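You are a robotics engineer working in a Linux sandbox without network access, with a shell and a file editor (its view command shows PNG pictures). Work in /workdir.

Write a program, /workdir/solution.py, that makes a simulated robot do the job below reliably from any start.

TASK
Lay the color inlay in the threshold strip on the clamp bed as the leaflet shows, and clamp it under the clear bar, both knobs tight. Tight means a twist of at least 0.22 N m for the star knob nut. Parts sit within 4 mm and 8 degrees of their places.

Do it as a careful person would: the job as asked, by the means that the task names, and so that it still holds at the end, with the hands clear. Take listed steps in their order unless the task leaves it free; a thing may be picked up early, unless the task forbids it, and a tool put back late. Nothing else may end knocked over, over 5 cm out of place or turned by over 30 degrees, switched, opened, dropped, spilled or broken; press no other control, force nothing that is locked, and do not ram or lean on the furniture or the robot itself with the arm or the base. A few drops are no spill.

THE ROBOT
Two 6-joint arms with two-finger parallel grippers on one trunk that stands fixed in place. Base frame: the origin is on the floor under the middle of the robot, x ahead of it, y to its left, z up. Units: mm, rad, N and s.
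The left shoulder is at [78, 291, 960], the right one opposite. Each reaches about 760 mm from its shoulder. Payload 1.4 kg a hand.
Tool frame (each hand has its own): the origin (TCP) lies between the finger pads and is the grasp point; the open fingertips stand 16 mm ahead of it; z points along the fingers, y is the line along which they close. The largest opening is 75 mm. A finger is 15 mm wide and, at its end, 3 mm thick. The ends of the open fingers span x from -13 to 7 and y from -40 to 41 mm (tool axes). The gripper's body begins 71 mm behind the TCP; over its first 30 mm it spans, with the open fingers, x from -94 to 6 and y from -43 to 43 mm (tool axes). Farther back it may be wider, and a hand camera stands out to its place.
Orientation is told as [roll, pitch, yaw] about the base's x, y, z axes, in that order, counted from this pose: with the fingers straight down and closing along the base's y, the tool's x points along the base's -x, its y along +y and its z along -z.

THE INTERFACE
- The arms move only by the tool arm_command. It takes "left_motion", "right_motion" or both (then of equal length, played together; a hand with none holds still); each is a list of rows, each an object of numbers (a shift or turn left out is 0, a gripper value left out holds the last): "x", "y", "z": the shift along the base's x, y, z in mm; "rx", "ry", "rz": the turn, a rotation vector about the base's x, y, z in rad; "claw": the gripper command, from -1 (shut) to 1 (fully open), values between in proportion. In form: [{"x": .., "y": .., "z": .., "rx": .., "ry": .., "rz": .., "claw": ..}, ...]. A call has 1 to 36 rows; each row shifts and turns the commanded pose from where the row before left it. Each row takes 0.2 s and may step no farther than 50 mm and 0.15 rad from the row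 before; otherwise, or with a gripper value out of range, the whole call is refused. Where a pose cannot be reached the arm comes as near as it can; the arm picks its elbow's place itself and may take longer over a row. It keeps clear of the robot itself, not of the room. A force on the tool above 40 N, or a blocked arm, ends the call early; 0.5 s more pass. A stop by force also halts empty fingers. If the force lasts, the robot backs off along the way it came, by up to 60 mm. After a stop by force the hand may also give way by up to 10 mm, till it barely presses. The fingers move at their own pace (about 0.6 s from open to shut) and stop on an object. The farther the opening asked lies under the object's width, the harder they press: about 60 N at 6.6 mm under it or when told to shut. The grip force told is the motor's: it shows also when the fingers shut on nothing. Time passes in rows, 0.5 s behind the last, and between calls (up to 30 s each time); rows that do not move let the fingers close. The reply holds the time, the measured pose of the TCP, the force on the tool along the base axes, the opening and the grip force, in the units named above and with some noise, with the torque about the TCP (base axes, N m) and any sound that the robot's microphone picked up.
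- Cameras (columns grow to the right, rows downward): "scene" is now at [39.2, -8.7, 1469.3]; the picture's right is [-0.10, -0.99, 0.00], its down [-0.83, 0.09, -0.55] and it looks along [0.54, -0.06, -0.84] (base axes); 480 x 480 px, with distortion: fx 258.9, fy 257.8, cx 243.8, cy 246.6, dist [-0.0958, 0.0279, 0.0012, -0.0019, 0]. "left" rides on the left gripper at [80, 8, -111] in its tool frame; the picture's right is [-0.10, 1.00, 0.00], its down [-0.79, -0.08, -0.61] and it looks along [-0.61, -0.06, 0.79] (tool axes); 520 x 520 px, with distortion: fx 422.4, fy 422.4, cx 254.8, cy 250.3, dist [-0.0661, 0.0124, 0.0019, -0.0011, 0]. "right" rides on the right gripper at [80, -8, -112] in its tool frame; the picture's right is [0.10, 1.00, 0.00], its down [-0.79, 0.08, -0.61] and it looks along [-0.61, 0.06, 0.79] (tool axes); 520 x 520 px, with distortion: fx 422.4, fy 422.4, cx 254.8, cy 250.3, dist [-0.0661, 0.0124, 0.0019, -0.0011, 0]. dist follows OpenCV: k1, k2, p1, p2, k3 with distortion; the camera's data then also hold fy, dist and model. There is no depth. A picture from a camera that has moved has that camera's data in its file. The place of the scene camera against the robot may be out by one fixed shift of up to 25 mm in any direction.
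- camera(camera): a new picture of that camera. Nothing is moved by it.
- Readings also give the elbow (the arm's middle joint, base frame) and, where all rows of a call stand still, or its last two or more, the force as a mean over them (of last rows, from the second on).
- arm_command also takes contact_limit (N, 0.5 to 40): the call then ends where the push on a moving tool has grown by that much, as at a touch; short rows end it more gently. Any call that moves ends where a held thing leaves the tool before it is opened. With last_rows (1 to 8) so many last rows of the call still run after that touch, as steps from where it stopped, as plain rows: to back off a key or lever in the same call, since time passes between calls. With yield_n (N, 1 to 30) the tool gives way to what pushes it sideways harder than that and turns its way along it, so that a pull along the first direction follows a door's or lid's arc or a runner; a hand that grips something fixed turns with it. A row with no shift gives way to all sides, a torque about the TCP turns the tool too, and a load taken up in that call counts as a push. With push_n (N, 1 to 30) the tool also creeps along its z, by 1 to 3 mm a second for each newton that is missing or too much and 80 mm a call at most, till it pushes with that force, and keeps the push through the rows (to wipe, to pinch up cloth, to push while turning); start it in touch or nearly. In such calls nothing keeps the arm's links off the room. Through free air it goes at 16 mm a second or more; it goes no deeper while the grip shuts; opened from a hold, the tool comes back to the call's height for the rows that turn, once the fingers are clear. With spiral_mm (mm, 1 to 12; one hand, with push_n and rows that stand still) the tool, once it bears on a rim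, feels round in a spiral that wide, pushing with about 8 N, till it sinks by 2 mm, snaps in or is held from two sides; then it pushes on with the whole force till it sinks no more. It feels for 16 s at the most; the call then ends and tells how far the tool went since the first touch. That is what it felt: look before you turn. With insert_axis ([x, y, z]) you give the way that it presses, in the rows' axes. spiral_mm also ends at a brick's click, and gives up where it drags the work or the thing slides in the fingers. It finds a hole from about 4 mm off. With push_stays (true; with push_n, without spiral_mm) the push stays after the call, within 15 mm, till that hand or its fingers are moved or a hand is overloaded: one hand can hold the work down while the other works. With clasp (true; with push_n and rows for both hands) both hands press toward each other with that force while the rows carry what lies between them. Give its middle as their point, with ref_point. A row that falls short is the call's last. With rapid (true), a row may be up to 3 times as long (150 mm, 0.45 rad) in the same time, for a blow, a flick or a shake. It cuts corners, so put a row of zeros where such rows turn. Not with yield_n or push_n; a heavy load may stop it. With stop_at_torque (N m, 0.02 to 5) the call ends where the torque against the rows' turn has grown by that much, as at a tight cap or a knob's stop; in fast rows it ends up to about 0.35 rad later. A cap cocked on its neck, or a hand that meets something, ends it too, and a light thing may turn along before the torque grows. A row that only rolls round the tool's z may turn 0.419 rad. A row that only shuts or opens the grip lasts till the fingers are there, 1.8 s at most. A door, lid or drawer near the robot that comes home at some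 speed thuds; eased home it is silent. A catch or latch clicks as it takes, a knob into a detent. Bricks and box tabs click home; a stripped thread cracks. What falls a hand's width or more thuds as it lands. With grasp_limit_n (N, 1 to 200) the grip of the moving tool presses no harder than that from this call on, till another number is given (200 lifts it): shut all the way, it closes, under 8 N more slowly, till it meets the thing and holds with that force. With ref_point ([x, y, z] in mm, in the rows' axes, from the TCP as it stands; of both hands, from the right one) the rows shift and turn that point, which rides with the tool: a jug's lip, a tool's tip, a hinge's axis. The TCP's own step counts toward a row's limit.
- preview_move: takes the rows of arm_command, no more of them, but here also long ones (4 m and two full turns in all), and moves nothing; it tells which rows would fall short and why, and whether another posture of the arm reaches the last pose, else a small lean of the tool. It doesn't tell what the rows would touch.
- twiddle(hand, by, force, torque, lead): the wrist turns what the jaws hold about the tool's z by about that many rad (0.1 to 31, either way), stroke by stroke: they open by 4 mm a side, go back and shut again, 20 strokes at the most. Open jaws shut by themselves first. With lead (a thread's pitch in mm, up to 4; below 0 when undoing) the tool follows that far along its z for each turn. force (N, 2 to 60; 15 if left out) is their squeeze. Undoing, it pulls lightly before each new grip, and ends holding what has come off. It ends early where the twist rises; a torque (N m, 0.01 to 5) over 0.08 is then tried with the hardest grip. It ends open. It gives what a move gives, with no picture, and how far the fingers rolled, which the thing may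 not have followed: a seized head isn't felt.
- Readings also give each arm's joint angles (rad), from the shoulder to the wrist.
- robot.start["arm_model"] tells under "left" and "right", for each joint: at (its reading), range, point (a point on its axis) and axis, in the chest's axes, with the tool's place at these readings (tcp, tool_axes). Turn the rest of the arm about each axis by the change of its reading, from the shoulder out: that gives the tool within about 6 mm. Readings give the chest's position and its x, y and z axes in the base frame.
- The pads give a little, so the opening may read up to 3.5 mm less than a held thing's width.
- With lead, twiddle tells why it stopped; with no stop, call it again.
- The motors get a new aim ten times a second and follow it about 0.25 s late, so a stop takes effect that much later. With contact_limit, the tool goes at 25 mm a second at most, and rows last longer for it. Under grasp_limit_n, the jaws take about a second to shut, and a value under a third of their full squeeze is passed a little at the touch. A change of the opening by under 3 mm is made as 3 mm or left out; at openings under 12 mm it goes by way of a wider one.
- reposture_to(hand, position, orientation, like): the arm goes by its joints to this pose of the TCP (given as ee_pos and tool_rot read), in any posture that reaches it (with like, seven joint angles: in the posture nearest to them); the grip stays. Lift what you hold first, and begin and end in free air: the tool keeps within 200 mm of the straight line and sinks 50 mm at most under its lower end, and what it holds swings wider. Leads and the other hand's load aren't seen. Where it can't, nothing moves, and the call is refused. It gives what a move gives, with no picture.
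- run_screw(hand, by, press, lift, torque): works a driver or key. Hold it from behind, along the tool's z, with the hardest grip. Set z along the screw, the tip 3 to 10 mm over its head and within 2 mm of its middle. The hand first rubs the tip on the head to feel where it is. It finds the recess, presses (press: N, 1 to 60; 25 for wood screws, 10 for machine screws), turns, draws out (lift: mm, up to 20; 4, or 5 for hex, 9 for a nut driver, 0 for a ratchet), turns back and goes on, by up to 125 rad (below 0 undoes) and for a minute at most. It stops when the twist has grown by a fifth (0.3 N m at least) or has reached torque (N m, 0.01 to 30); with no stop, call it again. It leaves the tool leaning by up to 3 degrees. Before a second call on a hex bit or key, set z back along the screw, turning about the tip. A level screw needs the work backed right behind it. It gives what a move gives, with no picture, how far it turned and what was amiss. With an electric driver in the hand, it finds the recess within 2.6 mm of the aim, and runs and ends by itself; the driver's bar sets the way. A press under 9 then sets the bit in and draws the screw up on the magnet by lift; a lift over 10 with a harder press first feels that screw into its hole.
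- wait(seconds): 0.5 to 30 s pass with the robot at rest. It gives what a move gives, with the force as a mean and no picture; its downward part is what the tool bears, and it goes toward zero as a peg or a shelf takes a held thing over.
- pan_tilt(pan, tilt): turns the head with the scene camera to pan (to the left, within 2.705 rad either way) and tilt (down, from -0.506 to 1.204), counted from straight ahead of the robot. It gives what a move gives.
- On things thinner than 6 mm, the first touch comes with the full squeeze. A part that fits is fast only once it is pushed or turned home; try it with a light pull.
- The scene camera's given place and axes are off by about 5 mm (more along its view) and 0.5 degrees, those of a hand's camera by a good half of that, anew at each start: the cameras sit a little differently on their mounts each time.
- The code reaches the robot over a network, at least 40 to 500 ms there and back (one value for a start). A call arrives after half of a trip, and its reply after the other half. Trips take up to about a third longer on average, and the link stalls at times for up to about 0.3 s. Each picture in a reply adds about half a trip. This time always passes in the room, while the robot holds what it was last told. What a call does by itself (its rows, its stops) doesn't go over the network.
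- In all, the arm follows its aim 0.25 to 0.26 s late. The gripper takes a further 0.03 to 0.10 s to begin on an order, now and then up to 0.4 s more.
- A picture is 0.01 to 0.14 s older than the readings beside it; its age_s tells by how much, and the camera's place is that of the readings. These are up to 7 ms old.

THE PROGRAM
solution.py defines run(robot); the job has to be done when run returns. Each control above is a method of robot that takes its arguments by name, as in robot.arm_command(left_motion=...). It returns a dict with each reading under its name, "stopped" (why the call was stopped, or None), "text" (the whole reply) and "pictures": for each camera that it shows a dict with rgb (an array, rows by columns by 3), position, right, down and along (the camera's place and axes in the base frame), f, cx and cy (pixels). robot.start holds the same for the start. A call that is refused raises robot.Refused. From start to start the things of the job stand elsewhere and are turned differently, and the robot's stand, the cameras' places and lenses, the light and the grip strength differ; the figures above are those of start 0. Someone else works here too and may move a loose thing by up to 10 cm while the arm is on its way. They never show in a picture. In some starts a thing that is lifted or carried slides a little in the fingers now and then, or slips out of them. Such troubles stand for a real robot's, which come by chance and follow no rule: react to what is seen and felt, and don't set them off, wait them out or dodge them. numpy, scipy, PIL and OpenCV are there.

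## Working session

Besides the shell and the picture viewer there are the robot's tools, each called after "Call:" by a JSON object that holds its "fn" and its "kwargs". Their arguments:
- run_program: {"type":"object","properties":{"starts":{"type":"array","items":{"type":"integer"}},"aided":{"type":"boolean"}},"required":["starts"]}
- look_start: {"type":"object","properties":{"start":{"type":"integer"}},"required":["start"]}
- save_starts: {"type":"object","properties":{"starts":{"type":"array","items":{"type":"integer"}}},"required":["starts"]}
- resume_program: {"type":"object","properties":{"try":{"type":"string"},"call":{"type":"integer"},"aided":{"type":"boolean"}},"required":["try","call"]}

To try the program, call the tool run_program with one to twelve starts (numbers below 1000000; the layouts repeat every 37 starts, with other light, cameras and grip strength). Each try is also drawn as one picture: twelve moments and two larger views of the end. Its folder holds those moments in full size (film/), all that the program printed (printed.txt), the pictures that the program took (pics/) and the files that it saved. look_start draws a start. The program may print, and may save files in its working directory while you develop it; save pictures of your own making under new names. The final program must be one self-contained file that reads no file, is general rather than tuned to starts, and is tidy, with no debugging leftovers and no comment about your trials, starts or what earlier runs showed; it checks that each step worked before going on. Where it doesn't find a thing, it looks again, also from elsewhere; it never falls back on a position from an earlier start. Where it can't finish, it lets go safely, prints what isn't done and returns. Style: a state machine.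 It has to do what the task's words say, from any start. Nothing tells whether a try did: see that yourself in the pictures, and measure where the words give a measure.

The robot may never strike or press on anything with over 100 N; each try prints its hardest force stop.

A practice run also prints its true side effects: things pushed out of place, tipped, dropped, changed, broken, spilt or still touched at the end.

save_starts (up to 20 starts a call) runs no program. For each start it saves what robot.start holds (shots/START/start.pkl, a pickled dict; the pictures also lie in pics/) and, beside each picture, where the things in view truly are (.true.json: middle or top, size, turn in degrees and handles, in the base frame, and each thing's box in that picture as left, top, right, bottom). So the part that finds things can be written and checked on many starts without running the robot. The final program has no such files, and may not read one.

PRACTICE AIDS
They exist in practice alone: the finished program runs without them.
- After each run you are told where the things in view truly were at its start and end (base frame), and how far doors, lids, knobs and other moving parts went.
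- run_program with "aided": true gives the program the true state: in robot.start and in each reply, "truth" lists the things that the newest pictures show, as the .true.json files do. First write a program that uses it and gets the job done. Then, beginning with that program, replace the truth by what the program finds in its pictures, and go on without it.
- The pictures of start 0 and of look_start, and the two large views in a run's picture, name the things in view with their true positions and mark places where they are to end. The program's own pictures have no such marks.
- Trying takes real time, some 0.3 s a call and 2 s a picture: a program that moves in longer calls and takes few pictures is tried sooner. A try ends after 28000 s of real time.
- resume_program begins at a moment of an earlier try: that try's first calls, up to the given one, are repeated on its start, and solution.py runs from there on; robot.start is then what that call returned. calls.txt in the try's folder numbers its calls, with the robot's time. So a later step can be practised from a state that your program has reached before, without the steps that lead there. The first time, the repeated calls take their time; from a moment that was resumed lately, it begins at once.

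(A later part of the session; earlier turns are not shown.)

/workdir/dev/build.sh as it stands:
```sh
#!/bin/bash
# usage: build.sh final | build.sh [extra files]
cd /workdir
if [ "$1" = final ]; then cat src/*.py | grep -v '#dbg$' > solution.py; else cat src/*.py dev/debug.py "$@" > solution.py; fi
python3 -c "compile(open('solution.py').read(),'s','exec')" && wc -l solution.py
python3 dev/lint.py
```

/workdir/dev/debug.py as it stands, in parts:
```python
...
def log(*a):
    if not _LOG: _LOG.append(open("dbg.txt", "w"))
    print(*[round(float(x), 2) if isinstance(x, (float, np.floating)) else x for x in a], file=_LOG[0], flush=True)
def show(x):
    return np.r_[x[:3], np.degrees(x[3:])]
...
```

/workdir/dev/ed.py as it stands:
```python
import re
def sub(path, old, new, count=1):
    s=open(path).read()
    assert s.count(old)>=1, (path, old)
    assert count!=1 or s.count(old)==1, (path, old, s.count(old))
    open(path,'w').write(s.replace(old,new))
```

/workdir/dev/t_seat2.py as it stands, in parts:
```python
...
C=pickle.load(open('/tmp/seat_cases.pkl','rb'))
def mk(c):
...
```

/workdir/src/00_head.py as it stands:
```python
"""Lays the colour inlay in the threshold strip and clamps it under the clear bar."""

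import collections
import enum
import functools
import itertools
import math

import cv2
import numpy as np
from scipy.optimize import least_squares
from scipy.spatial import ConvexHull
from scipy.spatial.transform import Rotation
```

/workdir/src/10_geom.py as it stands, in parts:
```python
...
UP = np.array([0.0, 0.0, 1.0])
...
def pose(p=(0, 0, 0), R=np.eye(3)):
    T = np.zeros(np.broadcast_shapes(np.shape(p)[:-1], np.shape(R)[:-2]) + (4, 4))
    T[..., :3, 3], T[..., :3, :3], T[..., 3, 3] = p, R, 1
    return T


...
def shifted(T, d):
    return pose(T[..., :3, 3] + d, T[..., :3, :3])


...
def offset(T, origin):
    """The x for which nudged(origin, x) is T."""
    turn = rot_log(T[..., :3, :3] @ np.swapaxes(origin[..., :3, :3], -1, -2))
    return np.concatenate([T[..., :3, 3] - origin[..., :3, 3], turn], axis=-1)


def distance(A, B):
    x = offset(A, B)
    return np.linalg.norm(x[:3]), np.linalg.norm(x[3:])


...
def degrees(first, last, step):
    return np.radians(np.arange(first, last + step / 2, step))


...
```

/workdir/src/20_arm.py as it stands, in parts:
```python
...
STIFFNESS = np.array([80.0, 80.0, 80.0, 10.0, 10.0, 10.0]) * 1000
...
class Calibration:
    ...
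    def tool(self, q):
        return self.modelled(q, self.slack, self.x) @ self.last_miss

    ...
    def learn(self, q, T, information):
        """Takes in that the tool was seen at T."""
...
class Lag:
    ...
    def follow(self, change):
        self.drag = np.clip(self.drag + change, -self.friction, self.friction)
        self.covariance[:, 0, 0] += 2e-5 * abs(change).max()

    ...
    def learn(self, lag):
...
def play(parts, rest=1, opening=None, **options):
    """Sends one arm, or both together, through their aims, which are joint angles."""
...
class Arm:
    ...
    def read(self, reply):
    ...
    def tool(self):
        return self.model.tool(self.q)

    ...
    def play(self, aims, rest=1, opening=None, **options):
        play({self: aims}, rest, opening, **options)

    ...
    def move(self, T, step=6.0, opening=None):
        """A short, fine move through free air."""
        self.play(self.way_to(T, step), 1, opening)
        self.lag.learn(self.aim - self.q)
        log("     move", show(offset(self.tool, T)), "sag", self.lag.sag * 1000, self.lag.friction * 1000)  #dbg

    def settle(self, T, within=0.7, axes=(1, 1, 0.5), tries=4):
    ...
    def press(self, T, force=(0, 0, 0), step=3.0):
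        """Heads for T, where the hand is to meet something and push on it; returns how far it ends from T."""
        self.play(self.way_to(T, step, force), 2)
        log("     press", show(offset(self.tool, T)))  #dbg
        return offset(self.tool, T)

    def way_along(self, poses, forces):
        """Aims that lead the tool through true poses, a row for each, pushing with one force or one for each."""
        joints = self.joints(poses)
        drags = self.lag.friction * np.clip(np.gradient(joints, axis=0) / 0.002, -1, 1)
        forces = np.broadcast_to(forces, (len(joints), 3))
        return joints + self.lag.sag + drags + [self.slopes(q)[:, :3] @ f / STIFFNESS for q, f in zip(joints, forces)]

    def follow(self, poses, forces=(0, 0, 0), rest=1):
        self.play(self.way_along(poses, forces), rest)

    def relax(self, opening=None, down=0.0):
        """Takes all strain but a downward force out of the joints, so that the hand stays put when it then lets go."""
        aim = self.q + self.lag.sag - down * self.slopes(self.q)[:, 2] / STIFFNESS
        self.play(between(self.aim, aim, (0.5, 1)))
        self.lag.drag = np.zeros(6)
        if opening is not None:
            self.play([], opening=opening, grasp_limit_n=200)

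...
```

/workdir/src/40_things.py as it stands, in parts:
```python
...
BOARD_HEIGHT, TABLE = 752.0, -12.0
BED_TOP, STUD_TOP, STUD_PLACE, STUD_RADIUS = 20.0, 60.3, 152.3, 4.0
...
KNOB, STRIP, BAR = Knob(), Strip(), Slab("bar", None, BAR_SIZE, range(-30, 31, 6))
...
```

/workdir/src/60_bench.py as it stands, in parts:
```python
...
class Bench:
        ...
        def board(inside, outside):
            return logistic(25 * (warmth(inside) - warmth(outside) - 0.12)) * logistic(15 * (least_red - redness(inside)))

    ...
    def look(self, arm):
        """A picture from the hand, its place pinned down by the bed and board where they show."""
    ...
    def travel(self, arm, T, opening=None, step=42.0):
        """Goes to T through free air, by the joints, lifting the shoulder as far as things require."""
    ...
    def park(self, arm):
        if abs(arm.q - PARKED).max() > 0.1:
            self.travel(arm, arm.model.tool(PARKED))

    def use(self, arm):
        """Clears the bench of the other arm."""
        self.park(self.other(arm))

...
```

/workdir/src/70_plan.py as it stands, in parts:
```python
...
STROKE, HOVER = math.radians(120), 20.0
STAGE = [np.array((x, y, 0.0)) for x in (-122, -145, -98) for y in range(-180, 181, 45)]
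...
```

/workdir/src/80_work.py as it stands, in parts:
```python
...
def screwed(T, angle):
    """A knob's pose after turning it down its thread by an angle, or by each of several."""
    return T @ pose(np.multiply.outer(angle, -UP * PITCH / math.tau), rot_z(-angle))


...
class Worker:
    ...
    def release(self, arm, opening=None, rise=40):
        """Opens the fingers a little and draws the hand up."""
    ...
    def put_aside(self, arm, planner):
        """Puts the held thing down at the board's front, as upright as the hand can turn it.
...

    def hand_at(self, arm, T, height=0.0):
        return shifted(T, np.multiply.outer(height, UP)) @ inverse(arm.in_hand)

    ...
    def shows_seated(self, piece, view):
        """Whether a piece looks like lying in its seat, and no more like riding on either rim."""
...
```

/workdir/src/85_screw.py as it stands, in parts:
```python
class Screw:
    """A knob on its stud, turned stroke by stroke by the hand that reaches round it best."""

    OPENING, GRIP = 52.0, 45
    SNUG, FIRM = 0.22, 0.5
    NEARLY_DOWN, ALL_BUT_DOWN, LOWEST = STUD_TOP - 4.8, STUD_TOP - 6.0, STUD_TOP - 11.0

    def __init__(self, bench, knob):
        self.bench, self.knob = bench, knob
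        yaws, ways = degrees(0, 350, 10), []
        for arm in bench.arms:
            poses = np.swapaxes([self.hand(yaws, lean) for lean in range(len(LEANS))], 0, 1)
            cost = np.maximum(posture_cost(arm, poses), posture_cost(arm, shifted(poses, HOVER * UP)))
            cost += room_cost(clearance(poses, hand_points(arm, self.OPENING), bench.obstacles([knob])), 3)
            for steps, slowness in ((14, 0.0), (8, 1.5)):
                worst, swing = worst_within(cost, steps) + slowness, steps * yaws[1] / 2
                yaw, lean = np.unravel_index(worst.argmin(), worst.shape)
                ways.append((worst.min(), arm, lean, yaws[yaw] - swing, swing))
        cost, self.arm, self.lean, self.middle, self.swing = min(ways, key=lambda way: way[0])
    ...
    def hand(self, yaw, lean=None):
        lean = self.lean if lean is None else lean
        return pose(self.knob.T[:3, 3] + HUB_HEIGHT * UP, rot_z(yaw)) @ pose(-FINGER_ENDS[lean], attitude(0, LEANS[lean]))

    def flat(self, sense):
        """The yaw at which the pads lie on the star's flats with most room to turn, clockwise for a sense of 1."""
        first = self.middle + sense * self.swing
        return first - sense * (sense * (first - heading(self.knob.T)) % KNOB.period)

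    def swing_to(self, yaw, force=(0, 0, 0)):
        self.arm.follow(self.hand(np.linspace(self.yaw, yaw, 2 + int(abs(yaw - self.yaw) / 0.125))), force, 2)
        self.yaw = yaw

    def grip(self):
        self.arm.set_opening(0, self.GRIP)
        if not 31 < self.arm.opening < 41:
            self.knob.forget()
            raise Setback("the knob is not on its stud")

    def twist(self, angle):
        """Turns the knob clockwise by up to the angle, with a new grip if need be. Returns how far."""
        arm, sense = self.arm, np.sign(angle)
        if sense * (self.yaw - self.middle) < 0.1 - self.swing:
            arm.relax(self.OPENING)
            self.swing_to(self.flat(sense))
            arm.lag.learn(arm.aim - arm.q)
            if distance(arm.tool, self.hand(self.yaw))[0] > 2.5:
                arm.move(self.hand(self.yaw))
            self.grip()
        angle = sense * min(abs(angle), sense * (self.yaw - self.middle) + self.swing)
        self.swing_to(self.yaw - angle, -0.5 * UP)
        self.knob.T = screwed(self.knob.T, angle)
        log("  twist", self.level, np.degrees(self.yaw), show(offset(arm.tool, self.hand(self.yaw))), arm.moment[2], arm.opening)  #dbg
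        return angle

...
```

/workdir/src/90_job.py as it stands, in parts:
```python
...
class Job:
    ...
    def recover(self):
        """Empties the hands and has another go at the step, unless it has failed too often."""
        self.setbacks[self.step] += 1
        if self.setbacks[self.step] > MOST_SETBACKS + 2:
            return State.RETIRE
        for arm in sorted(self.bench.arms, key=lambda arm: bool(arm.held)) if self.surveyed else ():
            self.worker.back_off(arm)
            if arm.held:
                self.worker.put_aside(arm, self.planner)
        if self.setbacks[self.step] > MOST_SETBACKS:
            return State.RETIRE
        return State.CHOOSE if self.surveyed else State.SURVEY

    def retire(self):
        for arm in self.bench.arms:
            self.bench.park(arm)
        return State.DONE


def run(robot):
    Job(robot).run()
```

```bash
cd /workdir && cat > /tmp/e1.py <<'EOF'
exec(open('dev/ed.py').read())
sub('src/20_arm.py','''    def follow(self, poses, forces=(0, 0, 0), rest=1):
        self.play(self.way_along(poses, forces), rest)''','''    def follow(self, poses, forces=(0, 0, 0), rest=1, **options):
        self.play(self.way_along(poses, forces), rest, **options)''')
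p='src/85_screw.py'
sub(p,'''    """A knob on its stud, turned stroke by stroke by the hand that reaches round it best."""

    OPENING, GRIP = 52.0, 45
    SNUG, FIRM = 0.22, 0.5
''','''    """A knob on its stud, turned stroke by stroke by the hand that reaches round it best.

    FIRM is the twist asked for plus the arm's own friction and a margin. The grip is light enough to
    slip over the star before a twist could turn the whole board.
    """

    OPENING, GRIP = 52.0, 24
    RISING, SNUG, FIRM = 0.2, 0.22, 0.45
    NUDGE, FEEL, SPIN = np.radians((2.5, 30, 140))
''')
sub(p,'''    def swing_to(self, yaw, force=(0, 0, 0)):
        self.arm.follow(self.hand(np.linspace(self.yaw, yaw, 2 + int(abs(yaw - self.yaw) / 0.125))), force, 2)
        self.yaw = yaw
''','''    def swing_to(self, yaw, force=(0, 0, 0), pace=0.125, **options):
        self.arm.follow(self.hand(np.linspace(self.yaw, yaw, 2 + int(abs(yaw - self.yaw) / pace))), force, 2, **options)
        self.yaw = yaw
''')
s=open(p).read()
a=s.index('    def twist(self, angle):')
s=s[:a]+'''    def twist(self, angle, **options):
        """Turns the knob clockwise by up to the angle, with a new grip if need be. Returns how far, and if it was stopped."""
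        arm, sense, stopped = self.arm, np.sign(angle), False
        if sense * (self.yaw - self.middle) < 0.04 - self.swing:
            arm.relax(self.OPENING)
            self.swing_to(self.flat(sense))
            arm.lag.learn(arm.aim - arm.q)
            if distance(arm.tool, self.hand(self.yaw))[0] > 2.5:
                arm.move(self.hand(self.yaw))
            self.grip()
        angle = sense * min(abs(angle), sense * (self.yaw - self.middle) + self.swing)
        try:
            self.swing_to(self.yaw - angle, -0.5 * UP, **options)
        except Stopped:
            angle, stopped = -offset(arm.tool, self.hand(self.yaw))[5], True
            self.yaw -= angle
        self.knob.T = screwed(self.knob.T, angle)
        log("  twist", self.level, np.degrees(self.yaw), show(offset(arm.tool, self.hand(self.yaw))), arm.moment[2], arm.opening)  #dbg
        return angle, stopped

    def turn_down(self, level, torque, back=0.0):
        """Turns the knob till it is down to the level or has borne the torque twice running, and then back by an angle.

        It is spun while it is high up, then turned slowly, and once it resists it is only nudged on.
        Returns whether it has borne the torque.
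        """
        bench, arm, self.yaw = self.bench, self.arm, self.flat(1)
        bench.use(arm)
        bench.travel(arm, shifted(self.hand(self.yaw), HOVER * UP), self.OPENING)
        bench.look(arm)
        arm.settle(shifted(self.hand(self.yaw), 14 * UP), 1.5)
        arm.move(self.hand(self.yaw))
        self.grip()
        borne, resists = 0, True
        for _ in range(300):
            if resists:
                _, stopped = self.twist(self.NUDGE / (3 if borne else 1))
            elif self.level > self.ALL_BUT_DOWN:
                _, stopped = self.twist(self.SPIN)
            else:
                _, stopped = self.twist(self.FEEL, pace=0.018, stop_at_torque=self.RISING)
            borne, resists = (borne + 1) * (arm.moment[2] > torque), stopped or arm.moment[2] > self.RISING
            if borne == 2 or self.level < level:
                break
        while back > 0.01:
            turned, stopped = self.twist(-back)
            back = 0 if stopped else back + turned
        arm.relax(self.OPENING)
        arm.move(shifted(self.hand(self.yaw), 2 * HOVER * UP))
        return borne == 2
'''
open(p,'w').write(s)
EOF
python3 /tmp/e1.py && cat dev/barmc.py && cat dev/t_seat2.py | head -60
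```

```text
exec(open('/workdir/dev/fake.py').read())
INL=True
def prep(s):
    b=fake_bench(s); b.all_of(STRIP)[0].T=STRIP_PLACE; b.all_of(STRIP)[0].laid=True
    for k in PIECES:
        for t,seat in zip(b.all_of(k),k.seats): t.T=STRIP_PLACE@seat; t.laid=True
    return b
def rest(x,y,yaw):
    T,_=lyings(BAR,np.array([x,y,0.]),[0],[np.radians(yaw)],degrees(3,30,1)); return T[unrest(BAR,T).argmin()]
def report(tag,b):
    bar=b.all_of(BAR)[0]; t0=time.time(); pl=Planner(b,bar,BAR_PLACE); p=pl.pick(); t1=time.time(); c=Clasp(b,pl)
    s='-'
    if p:
        ih=inverse(p.T)@p.swung
        s='%.1f %s %s sw%d sh%d lay%.1f'%(p.cost,p.arm.name[0],desc(p.T),np.degrees(wrap(heading(p.swung)-heading(bar.T))),inverse(ih)[0,3],pl.laying(p.arm,ih[None])[0][0])
    print(tag,np.rint(bar.middle[:2]),round(np.degrees(heading(bar.T))%180),'|',s,'| clasp %.1f'%c.cost,*([c.landing[:2,3],round(np.degrees(tilt(c.landing))),[describe(h) for h in c.holds]] if c.cost<99 else []),'t %.1f %.1f'%(t1-t0,time.time()-t1),flush=True)
    if min(p.cost if p else 99,c.cost)>EASY:
        t=Tow(b,bar,min(p.cost if p else 99,c.cost)>16); print(tag,'    tow %.1f'%t.cost,*([t.arm.name[0],describe(t.first),t.first[:3,3],describe(t.last),t.last[:3,3]] if t.cost<99 else []),flush=True)
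    return p,c
if __name__=='__main__' and len(sys.argv)<2:
    for s in range(20):
        b=prep(s)
        if b.all_of(BAR)[0].T is not None: report((s,BEDS[s]),b)
exec(open('/workdir/dev/fake.py').read())
C=pickle.load(open('/tmp/seat_cases.pkl','rb'))
def mk(c):
    d=c['view']; t=d['told']
    v=View(dict(rgb=d['rgb'],f=d['focal'][0],fy=d['focal'][1],cx=d['centre'][0],cy=d['centre'][1],dist=d['dist'],position=t[:3,3],right=t[:3,0],down=t[:3,1],along=t[:3,2]),d['T'])
    v.free=np.unpackbits(d['free']).reshape(v.free.shape); v.name=d['name']
    b=B; b.light=dict(c['light'])
    for th,x in zip(b.things,c['things']): th.__dict__.update(x)
    w=Worker(b); P=[]
    if c['state']=='CHECK':
        th=b.things[c['thing']]; s=STEPS[c['step']]; th.seat=s.kind.seats[s.place]; th.laid=True; th.T=w.strip.T@th.seat; P=[th]
    else:
        for s,t in c['done']:
            th=b.things[t]
            if th.kind in PIECES:
                th.laid=True; th.T=w.strip.T@th.seat
                if v.is_free(v.project(apply(th.T,th.kind.corners))).all() and np.sign(th.T[1,3])==np.sign(v.on_level([(255,130)],40)[0,1]): P.append(th)
    b.weigh_light(v,v.name); w.fit_inlay(v)
    return v,b,w,P
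B=fake_bench(0)
def hyp(w,piece,view):
    inward, covers, fits = inward_of(piece.seat), w.bench.covers([piece]), []
    for side,asides in ((0,(0,)),(1,(1.2,3,5,8)),(-1,(1.2,3,5,8))):
        starts = [shifted(piece.seat, slide * inward) @ pose((0, side*aside, 1.5 * abs(side)), rot_x(0.1 * side)) for slide in (0, 2.5, 5) for aside in asides]
        doubt=spread(0.4, 2, 0.15, 0.003, 0.003, 0.02)
        fs=[fit_edges([view], T, thing_outline(piece.kind, T, covers), doubt, r) for T in w.strip.T@np.array(starts) for r in ((3,2,2),)]
        as_=lambda f:(inverse(w.strip.T@piece.seat)@f.T)[1,3]
        ok=[f for f in fs if (abs(as_(f))<1.2 if side==0 else side*as_(f)>0.3)] or [fs[0]._replace(share=0,count=0)]
        f=max(ok,key=lambda f:f.count*f.share); fits.append((f.share,f.count,as_(f),(f.T[:3,3]-piece.T[:3,3])@w.strip.T[:3,:3]@inward))
    return fits
if __name__=='__main__':
    R=[]
    for n,c in enumerate(C):
        v,b,w,P=mk(c)
        for p in P:
            f=hyp(w,p,v); e=unit(v.T[:3,3]-p.middle)
            R.append((n,c['run'],c['state'],c['k'],p.kind.colour,int(p.T[1,3]<0),np.degrees(np.arcsin(e[:2])),f))
    pickle.dump(R,open('/tmp/seat_res.pkl','wb'))
    for st in ('CHECK','INSPECT'):
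        r=np.array([max(x[7][1][0]*x[7][1][1],x[7][2][0]*x[7][2][1])/(x[7][0][0]*x[7][0][1]+1e-6) for x in R if x[2]==st])
        print(st,len(r),np.histogram(np.minimum(r,1.99),np.arange(0.4,2.01,.1))[0])
    for x in R:
        f=x[7]; r=max(f[1][0]*f[1][1],f[2][0]*f[2][1])/(f[0][0]*f[0][1]+1e-6)
        if r>1.13: print(x[1][4:],x[2][:3],x[3],x[4],x[5],x[6],'r=%.2f'%r,*['%.2f/%d a%.1f s%.1f |'%y for y in f])
```

```bash
cd /workdir && cat > /tmp/e1.py <<'EOF'
exec(open('dev/ed.py').read())
p='src/85_screw.py'
sub(p,'''    NUDGE, FEEL, SPIN = np.radians((2.5, 30, 140))
''','''    FEEL, SPIN, WRIST_GIVE = math.radians(30), math.radians(140), 1000 / STIFFNESS[-1]
''')
sub(p,'''self.twist(self.NUDGE / (3 if borne else 1))''','''self.twist(self.WRIST_GIVE * np.clip(torque + 0.12 - arm.moment[2], 0.1, 0.45))''')
sub('dev/barmc.py','>16); print','>16,[]); print')
p='src/90_job.py'
sub(p,'''            if arm.held:
                self.worker.put_aside(arm, self.planner)
''','''            if arm.held:
                self.worker.put_aside(arm, self.planner)
                self.inspected &= self.step.kind is not BAR
''')
sub(p,'''        for arm in self.bench.arms:
            self.bench.park(arm)
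''','''        for arm in self.bench.arms:
            if arm.held:
                self.worker.set_down(arm)
        for arm in self.bench.arms:
            self.bench.park(arm)
''')
sub('src/80_work.py','''    def hand_at(self, arm, T, height=0.0):''','''    def set_down(self, arm):
        """Lowers the held thing over the front of the board till it touches, and lets go."""
        with contextlib.suppress(Setback):
            self.bench.travel(arm, pose((STAGE[0][0], arm.tool[1, 3], STUD_TOP + 60), arm.tool[:3, :3]))
        with contextlib.suppress(Setback):
            while arm.tool[2, 3] > TABLE and arm.press(shifted(arm.tool, -12 * UP))[2] < 5:
                pass
        self.release(arm)

    def hand_at(self, arm, T, height=0.0):''')
sub('src/00_head.py','import enum','import contextlib\nimport enum')
EOF
python3 /tmp/e1.py && dev/build.sh && timeout 550 python3 dev/barmc.py
```

```text
2800 solution.py
unknown attribute model __dict__ 2786
unknown attribute lag __dict__ 2786
unknown attribute model __dict__ 2777
unknown attribute lag __dict__ 2777
(0, (567, -70)) [154. -32.] 106 | - | clasp inf t 1.7 0.8
(0, (567, -70))     tow 9.5 r y-90 l0 r55 [ 190.2 -100.9   10.4] y-90 l0 r45 [ 164.8 -100.9   23. ]
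(1, (517, -20)) [130. -34.] 96 | 8.8 r y66 l-54 r0 sw-29 sh-8 lay3.4 | clasp 1.9 [-146.2    0. ] 12 ['y0 l0 r-28', 'y180 l0 r30'] t 3.2 0.4
(2, (517, 30)) [193. -78.] 90 | - | clasp 2.6 [-147.4    0. ] 24 ['y0 l0 r-40', 'y180 l0 r40'] t 1.8 1.1
(3, (517, -20)) [100.   0.] 90 | 6.4 r y-96 l24 r10 sw-5 sh22 lay0.5 | clasp 1.0 [-146.2    0. ] 12 ['y0 l0 r-22', 'y180 l0 r20'] t 3.3 0.5
(4, (417, -70)) [161. 141.] 72 | 5.7 l y72 l0 r-13 sw0 sh18 layinf | clasp inf t 3.5 0.4
(5, (517, 80)) [100.   0.] 90 | 3.9 l y96 l24 r-10 sw5 sh-2 lay0.2 | clasp 1.8 [-122.  -45.] 0 ['y0 l0 r-20', 'y180 l0 r25'] t 2.2 1.0
(6, (567, 30)) [118. -34.] 85 | 15.4 r y61 l-54 r0 sw-23 sh68 lay3.7 | clasp 1.9 [-123.2    0. ] 12 ['y0 l0 r-40', 'y180 l0 r33'] t 2.6 0.5
(7, (567, -20)) [162. -65.] 103 | - | clasp 10.1 [-125.2  -45. ] 33 ['y0 l0 r-63', 'y180 l0 r63'] t 1.9 1.0
(7, (567, -20))     tow 10.2 r y-90 l0 r60 [ 193.7 -136.4    8.6] y-90 l0 r45 [ 152.7 -136.4   23. ]
(8, (467, -20)) [ 168. -116.] 89 | - | clasp 2.9 [-124.4    0. ] 24 ['y0 l0 r-35', 'y180 l0 r22'] t 2.1 1.1
(9, (567, -20)) [ 136. -160.] 76 | 16.2 r y46 l-54 r2 sw-30 sh8 lay3.9 | clasp inf t 2.6 0.4
(9, (567, -20))     tow 7.9 r y-90 l0 r45 [ 162.  -128.2   14.8] y-90 l0 r40 [ 143.1 -128.2   24. ]
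(10, (567, -20)) [159.  14.] 105 | - | clasp inf t 1.8 0.9
(10, (567, -20))     tow 14.7 l y-120 l0 r45 [146.3 143.4  19.7] y-120 l0 r40 [131.5 142.9  24. ]
(11, (517, 80)) [ 96. 109.] 85 | 2.8 l y109 l24 r0 sw24 sh22 lay0.2 | clasp inf t 2.1 0.9
(12, (567, -70)) [ 143. -162.] 70 | 17.6 r y-116 l36 r12 sw-7 sh-79 lay0.8 | clasp inf t 2.4 0.4
(12, (567, -70))     tow 8.0 r y-90 l0 r45 [ 172.2 -134.3   16. ] y-90 l0 r40 [ 153.3 -134.3   24. ]
(13, (467, -120)) [130.  10.] 86 | 1.6 r y-100 l30 r0 sw-5 sh2 lay0.3 | clasp inf t 2.2 1.0
(14, (467, -20)) [145.  -2.] 85 | 8.4 r y67 l-48 r7 sw-18 sh-28 lay2.9 | clasp 1.7 [-124.9    0. ] 29 ['y0 l0 r-40', 'y180 l0 r33'] t 3.2 0.5
(15, (517, 30)) [100.   0.] 90 | 5.5 l y96 l24 r-10 sw5 sh-62 lay0.2 | clasp 1.2 [-146.2    0. ] 12 ['y0 l0 r-20', 'y180 l0 r22'] t 3.3 0.5
(16, (567, -70)) [100.   0.] 90 | 13.6 r y60 l-54 r0 sw-29 sh88 lay3.7 | clasp 2.1 [-124.4    0. ] 24 ['y0 l0 r-35', 'y180 l0 r30'] t 2.7 0.5
(17, (517, 30)) [100.   0.] 90 | 5.5 l y96 l24 r-10 sw5 sh-62 lay0.2 | clasp 1.1 [-146.2    0. ] 12 ['y0 l0 r-20', 'y180 l0 r22'] t 3.3 0.5
(18, (467, 80)) [167.  -2.] 106 | 5.6 l y100 l36 r-3 sw-5 sh-59 lay0.4 | clasp 3.5 [-126.1  -45. ] 43 ['y0 l0 r-25', 'y180 l0 r48'] t 3.3 0.5
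(19, (517, -70)) [128. -17.] 89 | 7.8 r y65 l-48 r0 sw-23 sh-27 lay2.8 | clasp 2.2 [-146.2   45. ] 12 ['y0 l0 r-33', 'y180 l0 r25'] t 3.3 0.5
```

```bash
cd /workdir && cat > /tmp/t3.py <<'EOF'
__name__='x'
exec(open('/workdir/dev/t_seat2.py').read())
n=0;bad=0
for c in C[::3]:
    v,b,w,P=mk(c)
    for p in P:
        ok=w.shows_seated(p,v); n+=1
        if not ok: bad+=1; print(c['run'],c['state'],c['k'],p.kind.colour,p.gap)
print(n,bad)
EOF
time timeout 550 python3 /tmp/t3.py 2>&1 | tail -30; cp -r src bak/06 2>/dev/null; ls bak
```

```text
037_start0 CHECK 34 black 0.16601569451203466
037_start10 CHECK 64 green 5.082050470104666
037_start13 CHECK 73 brown 3.4402490769619534
037_start16 CHECK 74 brown 0.06873601700373753
037_start2 CHECK 65 green -0.4579897139485171
037_start2 INSPECT 113 green -0.1959380957925317
037_start9 CHECK 69 green -0.11353903027991681
81 7
01
02
03
04
05
06
real	0m26.314s
user	0m26.257s
sys	0m0.208s
```

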